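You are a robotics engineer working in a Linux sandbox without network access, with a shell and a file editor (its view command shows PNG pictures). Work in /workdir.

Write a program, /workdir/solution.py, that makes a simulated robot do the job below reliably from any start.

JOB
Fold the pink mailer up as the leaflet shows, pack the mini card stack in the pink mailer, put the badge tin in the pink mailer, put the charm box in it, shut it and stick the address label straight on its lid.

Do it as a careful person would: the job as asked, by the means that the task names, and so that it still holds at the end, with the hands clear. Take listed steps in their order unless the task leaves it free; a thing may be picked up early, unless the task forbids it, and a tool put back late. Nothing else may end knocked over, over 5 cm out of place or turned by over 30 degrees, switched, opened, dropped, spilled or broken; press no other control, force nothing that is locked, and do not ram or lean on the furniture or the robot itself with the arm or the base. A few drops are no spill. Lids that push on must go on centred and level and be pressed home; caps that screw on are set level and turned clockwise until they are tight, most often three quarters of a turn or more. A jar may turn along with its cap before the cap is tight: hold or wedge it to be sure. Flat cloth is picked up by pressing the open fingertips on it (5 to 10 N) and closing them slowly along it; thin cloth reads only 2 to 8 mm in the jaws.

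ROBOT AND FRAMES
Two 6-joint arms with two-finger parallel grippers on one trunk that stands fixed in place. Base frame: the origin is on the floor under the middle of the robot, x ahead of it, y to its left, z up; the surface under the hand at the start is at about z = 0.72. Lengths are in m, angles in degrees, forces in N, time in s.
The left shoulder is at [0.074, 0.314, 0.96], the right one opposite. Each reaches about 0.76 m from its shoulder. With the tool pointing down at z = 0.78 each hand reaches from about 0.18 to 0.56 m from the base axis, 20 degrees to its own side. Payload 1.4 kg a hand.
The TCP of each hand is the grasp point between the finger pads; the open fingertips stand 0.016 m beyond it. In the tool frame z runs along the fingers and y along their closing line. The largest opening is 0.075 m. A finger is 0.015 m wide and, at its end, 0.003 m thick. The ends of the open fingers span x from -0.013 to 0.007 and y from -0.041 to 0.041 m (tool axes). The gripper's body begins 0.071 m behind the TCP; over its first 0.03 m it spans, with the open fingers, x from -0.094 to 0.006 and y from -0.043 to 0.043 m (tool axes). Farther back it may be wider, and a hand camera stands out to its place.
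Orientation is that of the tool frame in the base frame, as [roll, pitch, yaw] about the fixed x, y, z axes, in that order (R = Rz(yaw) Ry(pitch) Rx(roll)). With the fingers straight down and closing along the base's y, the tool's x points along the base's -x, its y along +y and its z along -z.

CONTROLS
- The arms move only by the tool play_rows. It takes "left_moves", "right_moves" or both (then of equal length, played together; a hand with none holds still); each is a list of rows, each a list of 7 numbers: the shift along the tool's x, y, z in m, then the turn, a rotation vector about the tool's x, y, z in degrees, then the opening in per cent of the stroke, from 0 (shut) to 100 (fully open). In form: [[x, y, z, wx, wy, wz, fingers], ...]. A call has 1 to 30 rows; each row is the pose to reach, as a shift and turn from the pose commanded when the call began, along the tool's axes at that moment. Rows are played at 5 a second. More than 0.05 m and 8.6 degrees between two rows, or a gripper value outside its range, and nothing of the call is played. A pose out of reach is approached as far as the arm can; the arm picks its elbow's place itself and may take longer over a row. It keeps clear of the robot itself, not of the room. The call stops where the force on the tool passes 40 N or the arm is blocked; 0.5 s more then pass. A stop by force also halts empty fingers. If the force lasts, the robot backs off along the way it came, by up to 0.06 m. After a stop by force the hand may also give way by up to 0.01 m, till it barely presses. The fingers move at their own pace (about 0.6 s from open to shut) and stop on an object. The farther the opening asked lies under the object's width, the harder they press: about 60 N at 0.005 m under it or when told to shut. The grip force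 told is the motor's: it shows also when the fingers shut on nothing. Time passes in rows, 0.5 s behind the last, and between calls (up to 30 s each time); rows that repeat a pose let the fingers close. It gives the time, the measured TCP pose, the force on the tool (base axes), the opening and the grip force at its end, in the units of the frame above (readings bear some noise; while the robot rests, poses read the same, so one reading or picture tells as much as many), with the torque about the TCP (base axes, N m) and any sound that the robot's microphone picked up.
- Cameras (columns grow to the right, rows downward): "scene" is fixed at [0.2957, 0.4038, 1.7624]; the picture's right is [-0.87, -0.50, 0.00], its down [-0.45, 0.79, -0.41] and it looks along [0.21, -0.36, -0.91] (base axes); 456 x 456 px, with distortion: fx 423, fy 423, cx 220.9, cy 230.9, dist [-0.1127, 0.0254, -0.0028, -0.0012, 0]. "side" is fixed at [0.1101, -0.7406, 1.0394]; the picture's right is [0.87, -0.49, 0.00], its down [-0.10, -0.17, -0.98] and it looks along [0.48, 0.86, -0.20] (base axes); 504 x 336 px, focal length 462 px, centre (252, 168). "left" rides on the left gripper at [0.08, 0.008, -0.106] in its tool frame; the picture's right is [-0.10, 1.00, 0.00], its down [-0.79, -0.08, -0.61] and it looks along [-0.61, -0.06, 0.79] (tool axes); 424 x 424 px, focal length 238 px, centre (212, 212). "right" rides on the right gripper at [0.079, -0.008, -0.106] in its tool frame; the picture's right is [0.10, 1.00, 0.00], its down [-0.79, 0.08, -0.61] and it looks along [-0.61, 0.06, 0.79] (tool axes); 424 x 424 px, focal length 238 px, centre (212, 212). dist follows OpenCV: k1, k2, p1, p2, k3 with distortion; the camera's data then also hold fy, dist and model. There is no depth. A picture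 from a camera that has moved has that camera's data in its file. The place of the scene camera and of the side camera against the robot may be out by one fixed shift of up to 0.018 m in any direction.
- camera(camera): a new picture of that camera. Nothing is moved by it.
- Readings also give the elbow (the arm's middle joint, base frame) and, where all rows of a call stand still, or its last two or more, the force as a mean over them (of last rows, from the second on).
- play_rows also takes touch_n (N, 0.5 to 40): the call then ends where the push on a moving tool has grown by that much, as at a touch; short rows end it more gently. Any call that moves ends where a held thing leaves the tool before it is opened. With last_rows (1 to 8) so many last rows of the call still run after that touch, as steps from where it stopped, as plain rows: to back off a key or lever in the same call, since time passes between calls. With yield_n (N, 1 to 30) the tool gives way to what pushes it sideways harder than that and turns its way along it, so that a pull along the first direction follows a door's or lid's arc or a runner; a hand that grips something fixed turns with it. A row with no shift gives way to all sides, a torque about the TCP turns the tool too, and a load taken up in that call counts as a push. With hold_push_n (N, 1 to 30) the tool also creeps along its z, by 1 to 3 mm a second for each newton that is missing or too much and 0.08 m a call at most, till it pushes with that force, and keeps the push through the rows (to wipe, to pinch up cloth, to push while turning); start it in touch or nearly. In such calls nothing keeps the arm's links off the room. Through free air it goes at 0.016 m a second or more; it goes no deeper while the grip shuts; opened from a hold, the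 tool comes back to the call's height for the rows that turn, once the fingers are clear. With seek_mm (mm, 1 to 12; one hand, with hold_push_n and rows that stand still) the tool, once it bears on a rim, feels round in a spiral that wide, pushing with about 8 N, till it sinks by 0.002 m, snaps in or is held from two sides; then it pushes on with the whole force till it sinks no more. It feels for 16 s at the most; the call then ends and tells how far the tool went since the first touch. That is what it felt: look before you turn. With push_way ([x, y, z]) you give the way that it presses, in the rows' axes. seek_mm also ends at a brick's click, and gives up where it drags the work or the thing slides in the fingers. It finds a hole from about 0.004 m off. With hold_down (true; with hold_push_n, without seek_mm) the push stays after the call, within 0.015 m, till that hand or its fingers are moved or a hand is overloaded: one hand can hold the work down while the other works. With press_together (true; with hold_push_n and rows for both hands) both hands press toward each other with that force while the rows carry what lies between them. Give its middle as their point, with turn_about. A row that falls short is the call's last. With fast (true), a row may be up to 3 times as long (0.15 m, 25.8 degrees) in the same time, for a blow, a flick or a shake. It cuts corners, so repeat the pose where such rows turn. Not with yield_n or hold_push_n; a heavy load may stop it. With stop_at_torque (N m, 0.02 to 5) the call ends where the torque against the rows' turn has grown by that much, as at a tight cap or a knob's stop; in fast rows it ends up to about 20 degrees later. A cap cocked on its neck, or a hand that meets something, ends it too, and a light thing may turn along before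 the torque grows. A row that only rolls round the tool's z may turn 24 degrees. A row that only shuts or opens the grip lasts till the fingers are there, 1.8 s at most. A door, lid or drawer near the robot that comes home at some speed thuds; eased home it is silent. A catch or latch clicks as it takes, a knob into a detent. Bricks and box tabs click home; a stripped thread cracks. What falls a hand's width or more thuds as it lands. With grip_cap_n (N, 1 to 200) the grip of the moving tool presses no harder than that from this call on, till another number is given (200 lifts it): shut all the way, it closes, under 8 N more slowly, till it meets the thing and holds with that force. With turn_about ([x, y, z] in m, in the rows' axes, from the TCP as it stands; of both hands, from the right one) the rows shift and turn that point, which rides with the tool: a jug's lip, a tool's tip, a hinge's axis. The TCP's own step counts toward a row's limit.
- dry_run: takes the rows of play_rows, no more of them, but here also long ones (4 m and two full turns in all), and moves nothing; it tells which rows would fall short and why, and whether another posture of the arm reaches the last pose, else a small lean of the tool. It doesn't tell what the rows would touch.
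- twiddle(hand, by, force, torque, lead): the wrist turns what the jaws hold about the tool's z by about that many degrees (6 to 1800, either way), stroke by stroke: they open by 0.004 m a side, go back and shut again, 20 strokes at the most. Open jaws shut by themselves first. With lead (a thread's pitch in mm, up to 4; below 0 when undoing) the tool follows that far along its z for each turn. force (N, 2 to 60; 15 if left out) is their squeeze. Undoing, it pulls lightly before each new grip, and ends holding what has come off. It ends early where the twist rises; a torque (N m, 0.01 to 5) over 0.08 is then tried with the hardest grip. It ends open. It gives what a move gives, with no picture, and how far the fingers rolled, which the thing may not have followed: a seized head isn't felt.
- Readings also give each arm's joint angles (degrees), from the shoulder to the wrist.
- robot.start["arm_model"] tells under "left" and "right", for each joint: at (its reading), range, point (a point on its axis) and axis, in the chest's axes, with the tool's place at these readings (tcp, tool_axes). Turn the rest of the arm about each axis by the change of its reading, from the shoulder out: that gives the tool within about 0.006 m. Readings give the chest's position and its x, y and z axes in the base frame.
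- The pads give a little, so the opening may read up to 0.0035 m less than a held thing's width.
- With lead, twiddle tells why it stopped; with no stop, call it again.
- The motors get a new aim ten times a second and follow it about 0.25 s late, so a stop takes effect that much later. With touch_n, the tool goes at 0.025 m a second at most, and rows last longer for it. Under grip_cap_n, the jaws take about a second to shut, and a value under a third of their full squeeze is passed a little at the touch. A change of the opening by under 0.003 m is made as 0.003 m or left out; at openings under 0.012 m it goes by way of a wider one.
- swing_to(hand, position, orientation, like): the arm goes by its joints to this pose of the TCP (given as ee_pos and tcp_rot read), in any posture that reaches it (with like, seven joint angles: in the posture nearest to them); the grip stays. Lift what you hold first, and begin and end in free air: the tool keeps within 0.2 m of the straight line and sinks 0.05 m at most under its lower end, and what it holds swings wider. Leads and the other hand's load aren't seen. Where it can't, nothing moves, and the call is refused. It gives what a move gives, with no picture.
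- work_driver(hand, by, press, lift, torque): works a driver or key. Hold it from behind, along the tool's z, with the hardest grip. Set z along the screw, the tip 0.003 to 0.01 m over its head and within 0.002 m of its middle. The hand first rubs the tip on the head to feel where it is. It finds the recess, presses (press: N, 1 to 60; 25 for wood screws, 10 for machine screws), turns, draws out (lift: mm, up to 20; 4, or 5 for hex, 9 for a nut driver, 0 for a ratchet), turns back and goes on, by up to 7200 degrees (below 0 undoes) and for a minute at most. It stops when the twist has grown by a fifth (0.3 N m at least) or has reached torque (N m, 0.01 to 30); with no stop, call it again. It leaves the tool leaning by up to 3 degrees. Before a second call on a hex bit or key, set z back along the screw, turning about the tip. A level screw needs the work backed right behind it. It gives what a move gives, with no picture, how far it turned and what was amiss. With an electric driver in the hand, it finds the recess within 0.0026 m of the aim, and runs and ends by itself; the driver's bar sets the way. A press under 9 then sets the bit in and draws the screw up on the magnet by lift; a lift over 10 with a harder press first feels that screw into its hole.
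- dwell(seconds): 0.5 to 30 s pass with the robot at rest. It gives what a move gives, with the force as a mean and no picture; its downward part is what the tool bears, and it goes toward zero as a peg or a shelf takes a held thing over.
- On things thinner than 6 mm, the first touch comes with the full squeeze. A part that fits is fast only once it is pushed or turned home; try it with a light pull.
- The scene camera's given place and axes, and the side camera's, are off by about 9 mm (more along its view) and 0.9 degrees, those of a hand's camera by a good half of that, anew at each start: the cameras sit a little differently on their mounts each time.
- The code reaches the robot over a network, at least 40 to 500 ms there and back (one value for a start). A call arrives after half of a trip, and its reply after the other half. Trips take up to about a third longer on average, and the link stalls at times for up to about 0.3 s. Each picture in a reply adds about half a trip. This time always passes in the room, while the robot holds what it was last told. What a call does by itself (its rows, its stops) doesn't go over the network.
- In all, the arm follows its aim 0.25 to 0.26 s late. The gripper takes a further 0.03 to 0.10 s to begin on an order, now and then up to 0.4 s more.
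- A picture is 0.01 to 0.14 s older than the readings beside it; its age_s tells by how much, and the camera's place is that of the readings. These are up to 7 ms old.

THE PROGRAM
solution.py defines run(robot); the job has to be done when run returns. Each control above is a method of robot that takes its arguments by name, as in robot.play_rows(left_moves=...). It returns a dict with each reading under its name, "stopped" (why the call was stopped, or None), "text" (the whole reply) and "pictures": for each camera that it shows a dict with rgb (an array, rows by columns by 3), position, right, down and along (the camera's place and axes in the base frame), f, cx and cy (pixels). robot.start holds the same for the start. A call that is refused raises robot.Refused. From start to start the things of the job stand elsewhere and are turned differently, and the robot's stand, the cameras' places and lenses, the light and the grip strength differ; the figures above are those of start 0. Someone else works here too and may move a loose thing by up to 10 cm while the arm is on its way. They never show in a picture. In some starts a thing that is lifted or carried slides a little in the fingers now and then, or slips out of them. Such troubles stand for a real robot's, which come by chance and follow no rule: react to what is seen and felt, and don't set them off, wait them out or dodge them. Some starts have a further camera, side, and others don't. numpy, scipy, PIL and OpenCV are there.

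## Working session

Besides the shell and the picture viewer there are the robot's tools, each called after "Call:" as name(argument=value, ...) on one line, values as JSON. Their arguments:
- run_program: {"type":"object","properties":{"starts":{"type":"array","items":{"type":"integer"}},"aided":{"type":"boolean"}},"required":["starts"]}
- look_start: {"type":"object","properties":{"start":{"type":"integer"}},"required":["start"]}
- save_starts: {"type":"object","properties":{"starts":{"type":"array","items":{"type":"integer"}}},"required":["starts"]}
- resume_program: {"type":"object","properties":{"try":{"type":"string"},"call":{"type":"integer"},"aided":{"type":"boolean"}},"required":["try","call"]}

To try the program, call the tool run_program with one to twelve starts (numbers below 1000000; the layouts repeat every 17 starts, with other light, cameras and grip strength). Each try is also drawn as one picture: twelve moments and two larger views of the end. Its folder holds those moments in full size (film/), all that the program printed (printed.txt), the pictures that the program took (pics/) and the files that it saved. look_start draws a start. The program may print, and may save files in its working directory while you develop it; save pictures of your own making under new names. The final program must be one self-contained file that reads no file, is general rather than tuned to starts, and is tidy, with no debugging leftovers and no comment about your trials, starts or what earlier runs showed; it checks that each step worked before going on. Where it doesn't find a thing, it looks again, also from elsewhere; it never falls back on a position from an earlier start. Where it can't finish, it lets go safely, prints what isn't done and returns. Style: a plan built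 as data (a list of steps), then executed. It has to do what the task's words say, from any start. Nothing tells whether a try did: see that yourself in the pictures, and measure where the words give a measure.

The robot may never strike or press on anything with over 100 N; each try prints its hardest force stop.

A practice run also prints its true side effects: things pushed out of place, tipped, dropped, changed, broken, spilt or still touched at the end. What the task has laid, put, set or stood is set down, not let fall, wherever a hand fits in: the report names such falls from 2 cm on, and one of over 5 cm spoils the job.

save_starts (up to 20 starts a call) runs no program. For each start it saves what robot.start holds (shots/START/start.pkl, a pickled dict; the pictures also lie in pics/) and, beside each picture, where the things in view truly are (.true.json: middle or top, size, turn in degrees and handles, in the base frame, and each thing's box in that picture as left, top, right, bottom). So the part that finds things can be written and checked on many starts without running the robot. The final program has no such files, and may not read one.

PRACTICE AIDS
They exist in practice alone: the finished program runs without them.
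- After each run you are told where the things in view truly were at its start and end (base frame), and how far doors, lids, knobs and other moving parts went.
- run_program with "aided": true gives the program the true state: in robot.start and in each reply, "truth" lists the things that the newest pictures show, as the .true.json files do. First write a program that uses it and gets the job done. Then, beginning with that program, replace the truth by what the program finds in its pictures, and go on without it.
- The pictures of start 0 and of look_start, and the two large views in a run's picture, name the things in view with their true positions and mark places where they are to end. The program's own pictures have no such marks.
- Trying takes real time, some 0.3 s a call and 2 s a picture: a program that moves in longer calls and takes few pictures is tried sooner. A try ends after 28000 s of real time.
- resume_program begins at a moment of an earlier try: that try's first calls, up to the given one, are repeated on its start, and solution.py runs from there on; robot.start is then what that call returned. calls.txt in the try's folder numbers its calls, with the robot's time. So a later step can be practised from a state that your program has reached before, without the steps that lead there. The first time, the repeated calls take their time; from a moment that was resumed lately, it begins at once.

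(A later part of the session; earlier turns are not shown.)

```bash
cd /workdir; cat src/x_dev.py; echo ------; cat src/y1.py; echo -----; cat dev/mk2.py; echo ----; cat dev/full.sh; echo ----; cat dev/tr.sh
```

```text
# ---- development only
import os, pickle, sys, time
np.set_printoptions(precision=1, suppress=True, linewidth=200)
OUT=open('out.txt','w')
def say(*a): print(*a,file=OUT); OUT.flush()
START=int(os.getcwd().split('start')[-1]) if 'start' in os.getcwd() else 0
CAL={6:{LEFT:[.2,.3,.3,2.9,-.1,1.8,17.6,2.9,-5,-.3,-.9,-.1],RIGHT:[-.9,.2,0,.9,-2,-2.8,3.9,2.9,-3.4,.1,-.8,-.2]}}
short=lambda n:''.join(w[0] for w in n.split())
LONG={short(n):n for n in PANELS}
def ang(**a): return {LONG[k]:v for k,v in a.items()}
KEEP=None
class Dev(Cell):
    told=0; n=0; t=0; G=np.eye(4); step=None
    def __init__(s,robot):
        s.mock=type(robot).__name__=='Sim'; s.truth={}
        if s.mock: globals().update(JOINT_SAG=np.zeros(6),JOINT_PLAY=np.zeros(6))
        if robot.start['time_s']>1 and not s.mock:
            import glob
            for f in sorted(glob.glob(f'/workdir/runs/*_start{START}/ck_*.pkl'),reverse=True):
                d=pickle.load(open(f,'rb'))
                if abs(d['t']-robot.start['time_s'])<.01: break
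            else: raise SystemExit('no checkpoint')
            blank=pickle.load(open(f'/workdir/shots/{START%17}/start.pkl','rb')); Cell.__init__(s,type('R',(),{'start':blank})); s.robot=robot
            arms=d.pop('arms'); m=d.pop('mailer'); s.blocks={k:Block(*v) for k,v in d.pop('blocks').items()}; s.__dict__.update(d); s.mailer=Mailer(*m); say('resumed',f,s.step)
            for k in SIDE: s.arms[k].__dict__.update(arms[k])
        else: Cell.__init__(s,robot)
        s.note(robot.start)
    def checkpoint(s,step):
        s.step=step
        if s.mock: return
        s.wait(.5); d={k:v for k,v in s.__dict__.items() if k not in('robot',)}
        d.update(arms={k:a.__dict__ for k,a in s.arms.items()},mailer=(s.mailer.pose,s.mailer.angles),blocks={k:(b.pose,b.size) for k,b in s.blocks.items()})
        pickle.dump(d,open(f'ck_{s.n:04d}.pkl','wb')); say(f'CHECKPOINT #{s.n} t{s.t:.0f} {step}')
    def looked(s,p,m,a,doubts):
        t=s.true_mailer(); d=six_of(inv(t.pose)@m.pose)
        say(f'   look #{s.n} {len(a)} {a.mean() if len(a) else 0:.2f} d{d} moved{six_of(inv(s.mailer.pose)@m.pose)[[0,1,5]]} ±{doubts["pose"]:.1f} '+' '.join(f"{short(n)}={m.angles[n]:.0f}±{v:.0f}({t.angles[n]:.0f})" for n,v in doubts.items() if n!='pose' and(v>1.5 or abs(m.angles[n]-t.angles[n])>2 or abs(m.angles[n]-s.mailer.angles[n])>2)))
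        im=p.rgb.copy(); im[p.hidden>0]=im[p.hidden>0]*.8+(0,0,30); im=cv2.resize(im.astype('uint8'),None,fx=1.5,fy=1.5,interpolation=cv2.INTER_CUBIC)[...,::-1].copy()
        e=visible_edges(p,m); o,c=edge_offsets(p,e,3)
        for q,oo,cc in zip(e.pixels,o,c): cv2.circle(im,tuple(int(v) for v in ((q+.5)*1.5-.5)*8),9,(0,160,0) if cc>.4 and abs(oo)<1.5 else (0,255,255) if cc>.4 else (0,0,255),-1,cv2.LINE_AA,3)
        cv2.imwrite(f'look_{s.n:04d}.jpg',im); pickle.dump(dict(rgb=p.rgb.astype('uint8'),hidden=np.packbits(p.hidden>0),pose=p.pose,focal=p.focal,centre=p.centre,distortion=p.distortion,guess=(s.mailer.pose,s.mailer.angles),found=(m.pose,m.angles),true=(t.pose,t.angles)),open(f'look_{s.n:04d}.pkl','wb'))
    def note(s,r):
        s.fresh=set()
        for t in r.get('truth') or []: n=t['name'].replace('pink mailer ',''); s.truth[n]=t; s.fresh.add(n)
        s.t=r.get('time_s',s.t)
    def call(s,c,**k):
        r=Cell.call(s,c,**k); s.n+=1; s.note(r)
        if TEXT: say('TEXT',s.n,[k for k in r if not k.startswith(('left_','right_'))],[l for l in r['text'].split('\n') if not l.startswith(('left_','right_','chest','time_s'))])
        if r.get('sound'): say('   SOUND #%d'%s.n,r['sound'])
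        if r.get('stopped') or any('out of reach' in k for k in r): say('   STOP #%d'%s.n,r.get('stopped'),[r[k] for k in r if 'out of reach' in k])
        return r
    def true_mailer(s):
        m=s.truth['pink mailer']; return Mailer(s.G@flat_pose(1000*m['centre'][0],1000*m['centre'][1],m['yaw']+90),{n:t['now'] for n,t in s.truth.items() if n in PANELS})
    def cheat(s,*cams):
        for c in cams: s.call('camera',camera=c)
        s.mailer=s.true_mailer()
    def show(s,tag,side=None,cam=None,pt=FINGERTIP):
        if cam: s.call('camera',camera=cam)
        m=s.truth['pink mailer']; o=f'#{s.n} t{s.t:.0f} {tag}'
        if side:
            a=s.arms[side]; B=inv(s.mailer.pose); o+=f' tip{apply(B@a.pose,pt)} err{apply(B@a.pose,pt)-apply(B@a.target,pt)} F{B[:3,:3]@a.load} w{a.width:.1f} lag {np.linalg.norm(six_of(inv(a.reading)@a.command).reshape(2,3),axis=1).round()}'
        say(o,'|',np.array(m['centre'])*1000,round(m['yaw']+90,1),m['tilt'],' '.join(f"{short(n)}{'' if n in s.fresh else '~'}={t['now']:.{0 if abs(t['now'])>9 else 1}f}" for n,t in s.truth.items() if 'now' in t and abs(t['now'])>.45))
    def thread(s,side,stages,alike=0): return s.planned(Cell.thread,side,stages,alike)
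    def route(s,side,goal,opening):
        t=time.time(); r=Cell.route(s,side,goal,opening)
        if VERBOSE and time.time()-t>1.5: say(f'   route {SIDE[side]} {time.time()-t:.1f}s',len(r))
        return r
    def planned(s,f,side,stages,*a):
        t=time.time()
        try: r=f(s,side,stages,*a)
        except Trouble:
            say('   NO WAY',SIDE[side],np.r_[s.mailer.pose[:2,3],heading_of(s.mailer.pose)].round())
            for j,st in enumerate(stages if VERBOSE>1 and not s.told else []):
                s.told=1
                q,room=s.arms[side].solve(st.poses); k=(room>1)&np.isfinite(st.cost)
                if not k.any(): say('    ',j,'unreachable',room.max().round(1)); continue
                M=s.margins(side,q[k],pick(st,k)); w=np.min(list(M.values()),0); i=w.argmax(); say('    ',j,'reach',k.sum(),'free',(w>-12).sum(),{n:round(v[i]) for n,v in M.items() if v[i]<0})
            raise
        if VERBOSE:
            w={}; rooms=[]; A=[]
            for j,st in enumerate(picks(stages,r)):
                q,room=s.arms[side].solve(st.poses); rooms.append(room)
                for n,v in s.margins(side,q,st).items():
                    if v<w.get(n,(-1,))[0]: w[n]=(round(float(v)),j)
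                R=(inv(flat_pose(0,0,heading_of(s.mailer.pose)))@st.poses)[:3,:3] if s.mailer else st.poses; tw,ln=atan(R[1,2],R[0,2]),np.degrees(np.arccos(np.clip(-R[2,2],-1,1))); U=inv(attitude(0,tw,ln))[:3,:3]@R
                a=f'{wrap(-atan(U[1,0],U[0,0])):.0f}/{tw:.0f}/{ln:.0f}'
                if VERBOSE>2: say('     ',j,q.round(0),room.round(0),a)
                if not A or A[-1]!=a: A.append(a)
            say(f'   {f.__name__} {SIDE[side]} {time.time()-t:.1f}s room {min(rooms):.0f} effort {s.effort:.0f}',w,' '.join(A if VERBOSE>1 else A[:1]+A[1:][-1:]))
        return r
    def observe(s,tag='',*a,**k):
        if not s.mock: s.call('camera',camera='scene')
        guess=s.mailer; true=s.true_mailer()
        s.mailer=Mailer(true.pose,{**(guess.angles if guess else {}),**{n:a for n,a in true.angles.items() if n in s.fresh}}); s.show(tag)
    def trace(s,tag,side=None,cam=None,pt=FINGERTIP):
        if VERBOSE: s.show(tag,side,None if s.mock else cam,pt)
    def begin(s):
        if s.step: return
        s.cheat()
        for k in SIDE: s.park(k)
        if s.mock:
            for n,(P,) in pickle.load(open('/workdir/dev/places.pkl','rb'))[s.robot.layout].items(): note_place(s,n,P)
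            if not CALIBRATE: return
        def surv():
            p=photograph(s)
            for n in THINGS:
                miss=survey(s,p,[n]); t=s.truth.get(n); P=s.places.get(n)
                say('   ',n,round(p.rating,2),miss or np.r_[P[:2,3],heading_of(P)],t and not miss and np.r_[(inv(s.G)@P)[:2,3]-1000*np.array(t['centre'][:2]),wrap(heading_of(P)-t['yaw']-90*(n=='address label'),180)])
        if not s.mock: surv()
        calibrate(s); s.G=s.mailer.pose@inv(s.true_mailer().pose)
        if not s.mock: surv()
        say('L',s.arms[LEFT].errors,'\nR',s.arms[RIGHT].errors,'\nG',six_of(inv(s.true_mailer().pose)@s.G@s.true_mailer().pose)); s.checkpoint('calibrated')
real_look=look
def look(c,side=None,choices=(),moved=14.0):
    if c.mock and not CALIBRATE: c.cheat(); return None
    try: d=real_look(c,side,choices,moved)
    except Trouble:
        if not RESCUE: raise
        say('   LOOK FAILED'); d=photograph(c,side)
    if RESCUE:
        t=c.true_mailer(); e=six_of(inv(t.pose)@c.mailer.pose); bad={n:a for n,a in t.angles.items() if n in c.fresh and abs(a-c.mailer.angles[n])>8}
        if bad: say('   RESCUE',{short(n):(round(c.mailer.angles[n]),a) for n,a in bad.items()}); c.mailer=c.mailer.folded(bad)
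        if np.abs(e).max()>7: say('   RESCUE',e); c.mailer=c.mailer.folded({},t.pose)
    return d
real_locate=locate
def locate(p,thing,near,ranges):
    c=CELL
    if not c.mock: return real_locate(p,thing,near,ranges)
    name=[n for n in THINGS if THINGS[n] is thing][0]; t=c.truth[name]; p.rating=1; h=heading_of(near)
    return flat_pose(1000*t['centre'][0],1000*t['centre'][1],h+wrap(t['yaw']+90*(name==LABEL)-h,180)*(ranges[2]>0),near[2,3])
def found(s,p,name,pose):
    t=s.truth.get(name); say(f'   found #{s.n}',name,round(p.rating,2),pose is not None and t and np.r_[(inv(s.G)@pose)[:2,3]-1000*np.array(t['centre'][:2]),wrap(heading_of(inv(s.G)@pose)-t['yaw']-90*(name=='address label'),180)])
def things(s):
    B=inv(s.true_mailer().pose)@s.G
    say('   things',*[f"{short(n)}{apply(B,1000*np.array(t['centre'])).round()} {wrap(t['yaw']+heading_of(B),180):.0f}/{t['tilt']:.0f}" for n,t in s.truth.items() if n in ITEMS+(LABEL,)])
Dev.found=found; Dev.things=things
def steps(c,*todo):
    names=[' '.join([t[0].__name__]+[str(a) for a in t[1:3] if not isinstance(a,tuple)]) for t in todo]
    for n,t in list(zip(names,todo))[names.index(c.step)+1 if c.step in names else 0:]:
        for attempt in range(TRIES):
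            say('>>',n)
            try: t[0](c,*t[1:]); break
            except Trouble as e:
                say('   TROUBLE',e)
                if attempt==TRIES-1 and not GOON: raise
                for k in SIDE: c.arms[k].burden=EMPTY
                for k in SIDE:
                    with suppress(Trouble): c.arms[k].target[2,3]<930 and lift_off(c,k,min(max(c.arms[k].width+8,20),OPEN),80)
                c.observe('recovered')
                for k in SIDE:
                    with suppress(Trouble): c.park(k)
                c.observe('recovered')
        c.show('done'); t[0] in (pack,lay_label,press_label,shut_lid) and c.things(); c.checkpoint(n)
TRIES=2; GOON=1; RESCUE=1; VERBOSE=1; TEXT=0; CALIBRATE=0
def run(robot):
    import traceback
    global CELL
    CELL=c=Dev(robot)
    try: main(c)
    except Exception: say(''.join(traceback.format_exc().splitlines(True)[-7:]))
------
def place(c,k):
    c.station=(ASKEW,SQUARE)[k]; slide(c,good_places(c,c.station)[0])
def upright(c,end):
    A=c.true_mailer().angles
    if min(A[n] for s in SIDE for n in chain(s) if 'outer' in n)<80: return
    if end==FRONT and START%17 in (4,14): swing_front_wall(c,68,1); c.observe('probe')
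    if c.mailer.angles[END[end]+' wall']<80: carry_over(c,BACK,94,1) if end==BACK else swing_front_wall(c,93,1)
def guard(c,k):
    A=c.true_mailer().angles
    if (min(A[n] for s in SIDE for n in chain(s) if 'outer' in n) if k==0 else A['lid'])<78: raise SystemExit
def todo(kind):
    return ([(place,0),(pry,'front wall',(RIGHT,LEFT),(-50,-25,25,50),17,13,20,35),(pry,'left lid wing',(LEFT,RIGHT),(-58,),17,7,13),(raise_back_wall,LEFT)]
      +[(carry_over,BACK),(swing_front_wall,100,4),(carry_over,FRONT)]
      +[(fold_ear,RIGHT,FRONT),(fold_ear,RIGHT,BACK),(place,1),(fold_ear,LEFT,FRONT),(fold_ear,LEFT,BACK),
      (raise_side,LEFT),(straighten_back,LEFT),(roll_in,LEFT),(raise_side,RIGHT),(roll_in,RIGHT),(guard,0),
      *[(pack,n) for n in ITEMS],(fold_wing,LEFT),(fold_wing,RIGHT),(crease_tuck,),(shut_lid,),(guard,1),(lay_label,),(press_label,)])
def main(c):
    c.begin(); c.station=c.station if c.station is not None else ASKEW
    if c.mock and not c.step: c.robot.set(**SET); c.wait(.5); c.cheat()
    global FLATTEN,WEIGHTS
    WEIGHTS=((3,8,14),(4,11,18))[START%2]
    FLATTEN=(20,30,38)[START%3]
    steps(c,*todo(1)[FROM:TO])
FROM=0;TO=99;SET={};KIND=None
-----
import sys,os
d=os.path.dirname(os.path.abspath(__file__))+'/../src/'
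def source(extra): return '\n\n'.join(open(d+f).read() for f in sorted(x for x in os.listdir(d) if x[0]<'x' and x.endswith('.py'))+list(extra))
if __name__=='__main__': open(d+'../solution.py','w').write(source(sys.argv[1:]))
----
#!/bin/bash
# full.sh "G-dict" layouts... : whole flow on the mock, 2 at a time; logs in /tmp/full_N.txt
cd /workdir; G=$1; shift
printf "%s\n" "$@" | xargs -P2 -I{} sh -c "timeout 500 python3 dev/loc2.py {} x_dev.py y1.py film=0 \"G=$G\" mu_table=.45 mu_finger=.7 > /tmp/full_{}.txt 2>&1"
for l in "$@"; do echo -n "$l: "; awk '/^>>/{s=$0; sub(/>> /,"",s)} /slide [0-9]/{n++} /TROUBLE/{t=$0; sub(/ *TROUBLE /,"",t); gsub(/the /,"",t); printf "[%s: %s] ", s, substr(t,1,40)} /SOUND/{printf "<%s> ", s} /Error/{print} / done /{t1=$2} /^near/{h=$0; sub(/.*hits/,"",h)} END{print "END",s,t1,"slides",n,h}' /tmp/full_$l.txt | tr -d "'"; done
----
#!/bin/bash
# tr.sh RUN: steps with troubles
cd /workdir; for d in runs/$1_*; do echo -n "${d##*start}: "; awk '/^>>/{s=$0; sub(/>> /,"",s)} /TROUBLE/{t=$0; sub(/ *TROUBLE /,"",t); gsub(/the /,"",t); printf "[%s: %s] ", s, substr(t,1,46)} /SOUND/{printf "<%s %s> ", s, $4} /Error/{print}' $d/out.txt; echo; done
```

```bash
cd /workdir; cat src/c_cell.py src/b_arm.py
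```

```text
# ---------------------------------------------------------------- moving

Stage = namedtuple("Stage", "poses opening mailer touches cost force other", defaults=((), 0.0, FREE, None))
ALONE = ()
ATTITUDES = np.concatenate([attitude(*grid(range(0, 360, 20), np.arange(count) * 360 / count, [lean]))
                            for lean, count in ((0, 1), (12, 6), (24, 12), (36, 16), (48, 18), (60, 22), (70, 24), (80, 24))])
UP = vec(0, 0, 1)
PARK = {s: shift(270, s * 520, 950) @ attitude(s * 20) for s in SIDE}


def pick(stage, index):
    """A stage reduced to some of its variants."""
    return stage._replace(**{field: np.asarray(getattr(stage, field))[index] for field, depth in (("poses", 2), ("cost", 0), ("force", 1))
                             if np.ndim(getattr(stage, field)) > depth})


def picks(stages, indices):
    return [pick(stage, index) for stage, index in zip(stages, indices)]


def ways_of(stages):
    return [Way(stage.poses, stage.opening, stage.force) for stage in stages]


def placed(attitudes, point, tool_point=FINGERTIP):
    """Tool poses with these attitudes that put a point of the tool at a point of the room."""
    poses = np.array(attitudes)
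    poses[..., :3, 3] = point - poses[..., :3, :3] @ tool_point
    return poses


def apart(points, centres, radii):
    """How far each point lies from the nearest of some balls."""
    squares = (points ** 2).sum(-1)[..., None] + (centres ** 2).sum(-1) - 2 * points @ centres.T
    return (np.sqrt(np.abs(squares)) - radii).min(-1)


class Cell:
    """The robot and what is known of the things round it."""

    def __init__(self, robot):
        self.robot = robot
        self.arms = {side: Arm(side, robot.start) for side in SIDE}
        self.mailer = None
        self.station = None     # the place that suits the present work best
        self.blocks = {}        # what the arms keep clear of
        self.places = {}        # where the other things were last seen
        self.packed = {}        # where the things lie in the mailer, in its frame
        self.carried = None     # the hand that carries a thing, and the stages in which it took it
        self.locked = set()     # the sides whose walls have clicked home
        self.casts = {}         # each camera's colour cast
        self.scene_error = np.zeros(6)
        self.sounds = []
        self.effort = 0.0       # what speaks against the move that was planned last
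        self.caution = 0.0      # added to the distance that the arms keep from the robot itself

    def call(self, control, **arguments):
        reply = getattr(self.robot, control)(**arguments)
        if "time_s" in reply:
            for arm in self.arms.values():
                arm.read(reply)
        self.sounds += [reply["sound"]] if reply.get("sound") else []
        return reply

    def wait(self, seconds):
        self.call("dwell", seconds=seconds)

    def anchor(self, side):
        """Make the commanded pose the one where the hand is, after a call that did not run to its end."""
        arm = self.arms[side]
        arm.command, arm.aim, arm.force, arm.drift = arm.reading, arm.joints, FREE, np.zeros(6)
        try:
            self.call("swing_to", hand=arm.name, position=(arm.command[:3, 3] / 1000).tolist(),
                      orientation=Rotation.from_matrix(arm.command[:3, :3]).as_euler("xyz", degrees=True).tolist())
        except self.robot.Refused:
            pass

    def play(self, tracks, **options):
        """Play, for one hand or both, lists of (joint angles, opening, force)."""
        count = max(map(len, tracks.values()))
        limit = vec(49, 8.4) * (3 if options.get("fast") else 1)
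        last = {side: self.arms[side].command for side in tracks}
        rows = []
        for i in range(count):
            steps, grips = {}, {}
            for side, track in tracks.items():
                joints, grips[side], force = track[min(i, len(track) - 1)]
                steps[side] = six_of(inv(last[side]) @ self.arms[side].compensated(joints, force))
            parts = int(max(np.linalg.norm(s.reshape(2, 3), axis=1) @ np.diag(1 / limit) @ e for s in steps.values() for e in np.eye(2))) + 1
            rows += [{side: (last[side] @ pose_of(steps[side] * (k + 1) / parts), grips[side]) for side in tracks} for k in range(parts)]
            last = {side: pose for side, (pose, _) in rows[-1].items()}
        for chunk in (rows[i:i + 30] for i in range(0, len(rows), 30)):
            moves = {}
            for side in tracks:
                arm = self.arms[side]
                moves[arm.name + "_moves"] = [[*(six_of(inv(arm.command) @ row[side][0]) / (1000, 1000, 1000, 1, 1, 1)).tolist(),
                                               float(row[side][1] * 100 / OPEN)] for row in chunk]
            reply = self.call("play_rows", **moves, **options)
            for side, (pose, grip) in chunk[-1].items():
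                self.arms[side].command, self.arms[side].grip = pose, grip
            if reply["stopped"] or any("out of reach" in key for key in reply):
                for side in SIDE if reply["stopped"] else tracks:
                    self.anchor(side)
                if reply["stopped"]:
                    raise Trouble(f"a move ended early ({reply['stopped']})")
                self.caution = min(self.caution + 10, 30)
                raise OutOfReach("a move fell short")

    def track(self, side, ways, pace, after=()):
        """Rows along straight lines through the ways, `pace` millimetres apart at most, from here or after other rows."""
        arm = self.arms[side]
        joints, grip, force = after[-1] if after else (arm.aim, arm.grip, arm.force)
        pose, rows = arm.true_links(joints)[-1], []
        for way in ways:
            goal = pose if way.pose is None else way.pose
            step = six_of(shift(*-FINGERTIP) @ inv(pose) @ goal @ shift(*FINGERTIP))
            push = way.force - force
            count = int(max(np.linalg.norm(step[:3]) / pace, np.linalg.norm(step[3:]) / min(0.9 * pace, 24), np.linalg.norm(push[:3]) / 5) + 0.999) or 1
            new_grip = grip if way.grip is None else way.grip
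            for share in np.arange(1, count + 1) / count:
                joints, room = arm.solve(pose @ about(FINGERTIP, pose_of(step * share)))
                if room < -3:
                    raise Trouble(f"the {arm.name} hand cannot reach along its way")
                rows.append((joints, new_grip if new_grip < grip else grip + (new_grip - grip) * share, force + push * share))
            pose, grip, force = goal, new_grip, force + push
        return rows

    def move(self, side, *ways, pace=10, rest=0, **options):
        rows = self.track(side, ways, pace)
        self.play({side: rows + rows[-1:] * rest}, **options)

    def margins(self, side, joints, stage, at_least=-np.inf):
        """By how much the arm keeps the distance that it should from each thing, for one posture or several."""
        arm, other = self.arms[side], self.arms[-side]
        centres, radii = arm.balls(arm.true_links(joints), stage.opening)
        aimed = arm.balls(arm.links(arm.strained(joints, stage.force)), stage.opening)[0]
        gaps = {"table": (centres[..., 2] - TABLE, np.clip(0.2 * (BEHIND_TIP - 30), -6, 12)),
                "beam": (np.minimum(BEAM.distance(centres), BEAM.distance(aimed) - self.caution), 18)}
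        gaps.update({name: (block.distance(centres), np.clip(BEHIND_TIP / 2, 8, 22))
                     for name, block in self.blocks.items() if name not in stage.touches})
        if stage.other is not ALONE:
            theirs, opening, force = stage.other or (other.aim, other.grip, other.force)
            gaps["other arm"] = (np.minimum(apart(centres, *other.balls(other.true_links(theirs), opening)),
                                            apart(aimed, *other.balls(other.links(other.strained(theirs, force)), opening))
                                            - self.caution), np.where(BEHIND_TIP < 200, 16, 26))
        if stage.mailer is not None:
            fingers = BEHIND_TIP < 75
            gap = np.empty(centres.shape[:-1])
            gap[..., fingers] = stage.mailer.distance(centres[..., fingers, :], stage.touches)
            gap[..., ~fingers] = stage.mailer.distance(centres[..., ~fingers, :])
            gaps["mailer"] = (gap + 7 * np.minimum(gap - radii, 0), np.clip(0.25 * (BEHIND_TIP - 14), -3, 14))
        return {name: (gap - radii - np.maximum(wanted, at_least)).min(-1) * (2 if name in ("beam", "other arm") else 1)
                for name, (gap, wanted) in gaps.items()}

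    def rate(self, side, stage):
        """Joint angles of a stage's poses, and what speaks against each of them (infinite where it is impossible)."""
        joints, room = self.arms[side].solve(stage.poses)
        cost = np.where(room > 1, stage.cost + np.maximum(9 - room, 0) ** 2 / 10, np.inf)
        possible = np.flatnonzero(np.isfinite(cost))
        for among in (possible[i:i + 150] for i in range(0, len(possible), 150)):
            some = pick(stage, among)
            short = np.maximum(-np.array(list(self.margins(side, joints[among], some).values())), 0)
            cost[among] += np.where(short.max(0) < 12, (short ** 2).sum(0) / 4, np.inf) + (self.arms[side].lag(joints[among], some.force) / 65) ** 4
        return joints, cost

    def rate_alike(self, side, stages):
        """Like `rate` for the last of some stages, but with the worst cost of the same variant in any of them."""
        solved = [self.arms[side].solve(stage.poses) for stage in stages]
        total = np.where(np.min([room for _, room in solved], axis=0) > 1, 0, np.inf)
        for (before, _), (after, _) in zip(solved, solved[1:]):
            total[np.abs(after - before).max(1) > 100] = np.inf
        for stage in stages:
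            among = np.flatnonzero(np.isfinite(total))
            if len(among):
                total[among] = np.maximum(total[among], self.rate(side, pick(stage, among))[1])
        return solved[-1][0], total

    def choose(self, side, stages):
        """Of several variants of a move, each given as one pose in every stage, the one that keeps clearest."""
        return picks(stages, self.thread(side, stages, len(stages) - 1))

    def thread(self, side, stages, alike=0):
        """Which pose to take from each stage, so that the arm keeps clear and moves least on the way through them.

        The first `alike` stages take the same variant as the one that follows them.
        """
        layers, total, before = [], np.zeros(1), None
        for stage in stages[alike:]:
            joints, cost = self.rate_alike(side, stages[:alike + 1]) if before is None else self.rate(side, stage)
            among = np.flatnonzero(np.isfinite(cost))
            if not len(among):
                raise Trouble(f"no clear way for the {SIDE[side]} hand")
            joints = joints[among]
            step = np.zeros((len(among), 1))
            if before is not None:
                step = ((joints ** 2).sum(1)[:, None] + (before ** 2).sum(1) - 2 * joints @ before.T) / 250
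            sums = np.where(step < 25, step + step ** 2 / 20, np.inf) + total
            layers.append((among, sums.argmin(1)))
            total, before = sums.min(1) + cost[among], joints
            if not np.isfinite(total).any():
                raise Trouble(f"no smooth way for the {SIDE[side]} hand")
        index, chosen, self.effort = total.argmin(), [], total.min()
        for among, previous in layers[::-1]:
            chosen.insert(0, among[index])
            index = previous[index]
        return chosen[:1] * alike + chosen

    def follow(self, side, stages, **options):
        self.move(side, *ways_of(stages), **options)

    def route(self, side, goal, opening):
        """Corners of a path, straight in the joints, that keeps clear of everything."""
        arm = self.arms[side]
        start = arm.aim

        def margins(joints):
            return np.min(list(self.margins(side, joints, Stage(None, opening, self.mailer), 14).values()), axis=0)

        def advance(a, b):
            """The share of the way from a to b that is clear; less room will do near the path's two ends."""
            shares = np.linspace(0, 1, int(np.abs(b - a).max() / 2.5) + 2)
            path = a + np.outer(shares, b - a)
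            need = np.min([np.full(len(path), 4.0)] + [m - 2 + 0.4 * np.abs(path - end).max(1) for end, m in ends], axis=0)
            blocked = np.flatnonzero(margins(path) < need)
            return shares[max(blocked[0] - 2, 0)] if len(blocked) else 1.0

        def grow(tree, toward, most):
            branch = min(tree, key=lambda nodes: np.linalg.norm(nodes[-1] - toward))
            step = toward - branch[-1]
            step *= min(1, most / (np.linalg.norm(step) + 1e-6))
            share = advance(branch[-1], branch[-1] + step)
            if share:
                tree.append(branch + [branch[-1] + share * step])
            return share

        ends = list(zip((start, goal), margins(np.array([start, goal]))))
        trees, random = ([[start]], [[goal]]), np.random.default_rng(0)
        anchors = np.array([start, goal, (start + goal) / 2, arm.solve(PARK[side])[0]])
        joined = grow(trees[0], goal, np.inf) == 1
        for i in range(1500):
            if joined:
                break
            sample = anchors[random.integers(4)] + random.normal(size=6) * random.uniform(5, 35) + vec(0, -12, 0, 0, 0, 0)
            if grow(trees[i % 2], np.clip(sample, JOINT_RANGE[0] + (5, 5, 10, 5, 15, 5), JOINT_RANGE[1] - (5, 5, 5, 5, 15, 5)), 40):
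                joined = grow(trees[1 - i % 2], trees[i % 2][-1][-1], np.inf) == 1
        if not joined:
            raise Trouble(f"no free path for the {arm.name} hand")
        nodes = trees[0][-1] + trees[1][-1][-2::-1]
        corners = [nodes.pop(0)]
        while nodes:
            skipped = next((i for i in range(len(nodes) - 1, 0, -1) if advance(corners[-1], nodes[i]) == 1), 0)
            corners.append(nodes[skipped])
            nodes = nodes[skipped + 1:]
        return corners

    def travel(self, side, pose, grip=None, pace=12, tries=3):
        """Go through free air to a pose."""
        arm = self.arms[side]
        grip = arm.grip if grip is None else grip
        corners = self.route(side, arm.solve(pose)[0], max(grip, arm.grip))
        rows = []
        for a, b in zip(corners, corners[1:]):
            count = int(np.linalg.norm((b - a) * (1.5, 1.5, 1.5, 1, 1, 0.8)) / pace) + 2
            shares = np.arange(1, count + 1) / count
            rows += [(a + (b - a) * share, grip, FREE) for share in 0.5 * shares + 0.25 * (1 - cos(180 * shares))]
        try:
            self.play({side: rows}, fast=True)
            if np.linalg.norm((arm.reading - arm.command)[:3, 3]) > 35:
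                self.anchor(side)
                raise OutOfReach(f"the {arm.name} hand has not arrived")
        except OutOfReach:
            if tries == 1:
                raise
            self.travel(side, pose, grip, pace, tries - 1)

    def park(self, side):
        if np.abs(self.arms[side].target - PARK[side]).max() > 5:
            self.travel(side, PARK[side])
# ---------------------------------------------------------------- the arms

JOINTS = [0, 1, 3, 4, 5, 6]
JOINT_RANGE = np.array([[-148, -88, 2, -88, 2, -118], [173, 118, 175, 88, 178, 118]], float)
JOINT_STIFFNESS = vec(80, 80, 80, 20, 20, 20) * 1000 * np.pi / 180
JOINT_FRICTION = vec(0.27, 0.68, 0.42, 0.4, 0.5, 0.4)
JOINT_SAG = vec(0, 0.025, 0.076, 0.464, 0.229, 0) / 1000
JOINT_PLAY = vec(0, 0.12, 0.08, 0.15, 0.33, 0)
UPPER_ARM, FOREARM, WRIST, TOOL = vec(0, 0, 264), vec(245, 0, 60), vec(74, 0, 0), vec(44, 0, 166.4)
OPEN = 75.0
MOST_LAG = 85.0     # a little more, and the robot takes the arm for blocked
FINGERTIP = vec(1, 0, 16)
BEAM = Block(shift(55, 0, 825), (215, 800, 68))

FREE = np.zeros(6)
Way = namedtuple("Way", "pose grip force", defaults=(None, FREE))


def wrench(force, offset=(0, 0, 0)):
    """A force that acts this far from the middle of the fingertips, and its moment about that."""
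    return np.concatenate(np.broadcast_arrays(force, np.cross(offset, force)), -1)


def gripper_balls(opening, side):
    """Centres and radii of balls that fill the gripper."""
    finger = [(5.5 - 0.14 * h, 16 - h, 1.5 + 0.14 * h) for h in (2, 6, 10.5, 16, 22.5, 30, 39, 50, 63)]
    finger += [(-4.5, 14, 1.6), (-12, 2, 2), (-20, -12, 2.5), (-28, -25, 3), (-52, -37, 3), (-80, -46, 3), (-90, -53, 4),
               (-14, -25, 5), (-25, -40, 7), (-50, -49, 6)]
    balls = [(x, s * (opening / 2 + r), z, r) for x, z, r in finger for s in (1, -1)]
    balls += [(x, y, -69, 15) for x in (-7, -32, -56, -81) for y in (-30, 0, 30)]
    balls += [(-44, 0, -110, 31), (-44, 0, -140, 31), (10, 8 * side, -122, 8), (35, 8 * side, -118, 8),
              (60, 8 * side, -114, 8), (85, 8 * side, -111, 18)]
    balls = np.array(balls, float)
    return balls[:, :3], balls[:, 3]


ARM_BALLS = {4: vec((0, 0, 0, 33), (0, 0, 34, 33), (4, 0, 68, 32)),
             3: vec((2, -12, 2, 43), (0, 14, 0, 38), (48, 0, 58, 35), (48, 0, 0, 38)),
             2: vec((40, 0, 40, 44), (78, 0, 55, 38), (120, 0, 57, 34), (160, 0, 60, 36), (205, 0, 62, 40)),
             1: vec((0, 0, 260, 52), (0, 0, 205, 38), (0, 0, 160, 38), (0, 0, 115, 38))}
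ARM_RADII = np.concatenate([balls[:, 3] for balls in ARM_BALLS.values()])
BEHIND_TIP = np.r_[FINGERTIP[2] - gripper_balls(0, 1)[0][:, 2], np.full(len(ARM_RADII), 200.0), 0]
EMPTY = vec(-44, 0, -120, 1)


class Arm:
    """One arm: its kinematics as read and as calibrated, and what it was last told."""

    def __init__(self, side, start):
        self.side, self.name = side, SIDE[side]
        self.foot = shift(*1000 * np.add(start["chest position"], start["arm_model"][self.name]["point"][0]))
        self.foot[2, 3] = 1000 * start["chest position"][2]
        self.signs = vec(-side, 1, 1, 1, side, -side)
        self.errors = np.zeros(18)      # joint offsets, the foot's pose, the camera's pose on the tool
        self.burden = EMPTY             # the centre and the radius of a ball round what the hand carries
        self.read(start)
        self.lens = inv(self.reading) @ camera_pose(start["pictures"][self.name])
        self.command, self.aim = self.reading, self.joints
        self.grip, self.force, self.drift = min(OPEN, self.width), FREE, np.zeros(6)

    def read(self, reply):
        self.reading = shift(*1000 * np.array(reply[self.name + "_ee_pos"]))
        self.reading[:3, :3] = Rotation.from_euler("xyz", reply[self.name + "_tcp_rot"], degrees=True).as_matrix()
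        self.joints = self.inverse(self.reading)[0]
        self.width = 1000 * reply[self.name + "_grip_width"]
        self.load = np.array(reply[self.name + "_contact_force"])

    def links(self, joints):
        """Frames of the six links and of the tool, as the motors reckon them."""
        a = np.moveaxis((joints - vec(0, 0, 90, 0, 90, 0)) * self.signs, -1, 0)
        frames = [self.foot @ turn(2, a[0])]
        for offset, axis, angle in zip((vec(20, 0, 0), UPPER_ARM, FOREARM, WRIST, np.zeros(3)), (1, 1, 1, 2, 0), a[1:]):
            frames.append(frames[-1] @ shift(*offset) @ turn(axis, angle))
        return frames + [frames[-1] @ turn(1, 90) @ shift(*TOOL)]

    def inverse(self, pose):
        """Joint angles for tool poses as the motors reckon them, and how far these stay inside the arm's range."""
        wrist = inv(self.foot) @ pose @ shift(*-TOOL) @ turn(1, -90)
        swing = atan(wrist[..., 1, 3], wrist[..., 0, 3])
        m = turn(2, -swing) @ wrist
        pitch = atan(-m[..., 2, 0], m[..., 0, 0])
        pitch = np.where(pitch < -120, pitch + 360, pitch)
        out, up = m[..., 0, 3] - 20 - WRIST[0] * cos(pitch), m[..., 2, 3] + WRIST[0] * sin(pitch)
        upper, fore, span = UPPER_ARM[2], np.linalg.norm(FOREARM), np.hypot(out, up)
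        bend = np.degrees(np.arccos(np.clip((span ** 2 - upper ** 2 - fore ** 2) / (2 * upper * fore), -1, 1)))
        shoulder = atan(out, up) - atan(fore * sin(bend), upper + fore * cos(bend))
        elbow = bend - atan(FOREARM[0], FOREARM[2])
        joints = np.stack([swing, shoulder, elbow, pitch - shoulder - elbow,
                           np.degrees(np.arcsin(np.clip(m[..., 1, 0], -1, 1))), atan(-m[..., 1, 2], m[..., 1, 1])], -1)
        joints = joints * self.signs + vec(0, 0, 90, 0, 90, 0)
        room = np.minimum(joints - JOINT_RANGE[0], JOINT_RANGE[1] - joints)
        room[..., 4] -= 12
        return joints, np.minimum(room.min(-1), np.minimum(bend - 18, (upper + fore - span) / 2))

    def torques(self, frames, point, force, first=6):
        """Joint torques of a force and moment at a point that the joints before `first` carry."""
        arms = np.stack([f[..., :3, 3] for f in frames[:6]], -2)
        axes = np.stack([f[..., :3, axis] for f, axis in zip(frames, (2, 1, 1, 1, 2, 0))], -2)
        moments = np.cross(point[..., None, :] - arms, force[..., None, :3]) + force[..., None, 3:]
        return (axes * moments).sum(-1) * self.signs * (np.arange(6) < first)

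    def sag(self, joints, force=FREE):
        """How far the links hang off their motors under their own weight while the tool pushes with this force."""
        f = self.links(joints)
        masses = [(1, UPPER_ARM / 2, 1.3), (2, FOREARM / 2, 0.9), (3, WRIST / 2, 0.45),
                  (6, vec(-44, 0, -170), 0.35), (6, vec(-35, 0, -90), 0.6)]
        weight = sum(self.torques(f, apply(f[i], at), wrench(vec(0, 0, -9.81 * kg)), min(i + 1, 6)) for i, at, kg in masses)
        weight = weight - self.torques(f, apply(f[6], FINGERTIP), force)
        return JOINT_SAG * weight + JOINT_PLAY * np.tanh(weight / 100)

    def mounting(self):
        return self.foot @ pose_of(self.errors[6:12]) @ inv(self.foot)

    def true_lens(self):
        return shift(*self.errors[12:15]) @ self.lens @ pose_of(np.r_[0, 0, 0, self.errors[15:]])

    def true_links(self, joints, force=FREE):
        return [self.mounting() @ f for f in self.links(joints + self.errors[:6] + self.sag(joints, force))]

    def solve(self, pose):
        """Motor angles that truly bring the tool to these poses, and their room to the limits."""
        joints, room = self.inverse(inv(self.mounting()) @ pose)
        joints = joints - self.errors[:6] - self.sag(joints)
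        return joints, np.minimum(room, np.minimum(joints - JOINT_RANGE[0], JOINT_RANGE[1] - joints).min(-1))

    @property
    def pose(self):
        return self.true_links(self.joints, self.force)[-1]

    @property
    def target(self):
        return self.true_links(self.aim)[-1]

    def balls(self, links, opening):
        centres, radii = gripper_balls(opening, self.side)
        parts = [apply(links[6], centres)] + [apply(links[i], balls[:, :3]) for i, balls in ARM_BALLS.items()]
        return np.concatenate(parts + [apply(links[6], self.burden[None, :3])], -2), np.r_[radii, ARM_RADII, self.burden[3]]

    def strained(self, joints, force):
        """The motors' aim that makes the soft joints stand at these angles and push with this force."""
        if not np.any(force):
            return joints
        frames = self.links(joints)
        bend = self.torques(frames, apply(frames[6], FINGERTIP), force) / JOINT_STIFFNESS
        return joints + bend + self.sag(joints) - self.sag(joints, force)

    def lag(self, joints, force):
        """How far the tool stays behind its command while it pushes with this force."""
        return np.linalg.norm((self.links(self.strained(joints, force))[-1] - self.links(joints)[-1])[..., :3, 3], axis=-1)

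    def compensated(self, joints, force):
        """The pose to command for these angles and this force, with a lead for the joints' friction."""
        force = force * MOST_LAG / max(self.lag(joints, force), MOST_LAG)
        self.drift = np.clip(self.drift + (joints - self.aim) / 0.15, -1, 1)
        self.aim, self.force = joints, force
        aim = self.strained(joints, force) + JOINT_FRICTION * self.drift
        return self.links(np.clip(aim, JOINT_RANGE[0] + 0.5, JOINT_RANGE[1] - 0.5))[-1]
```

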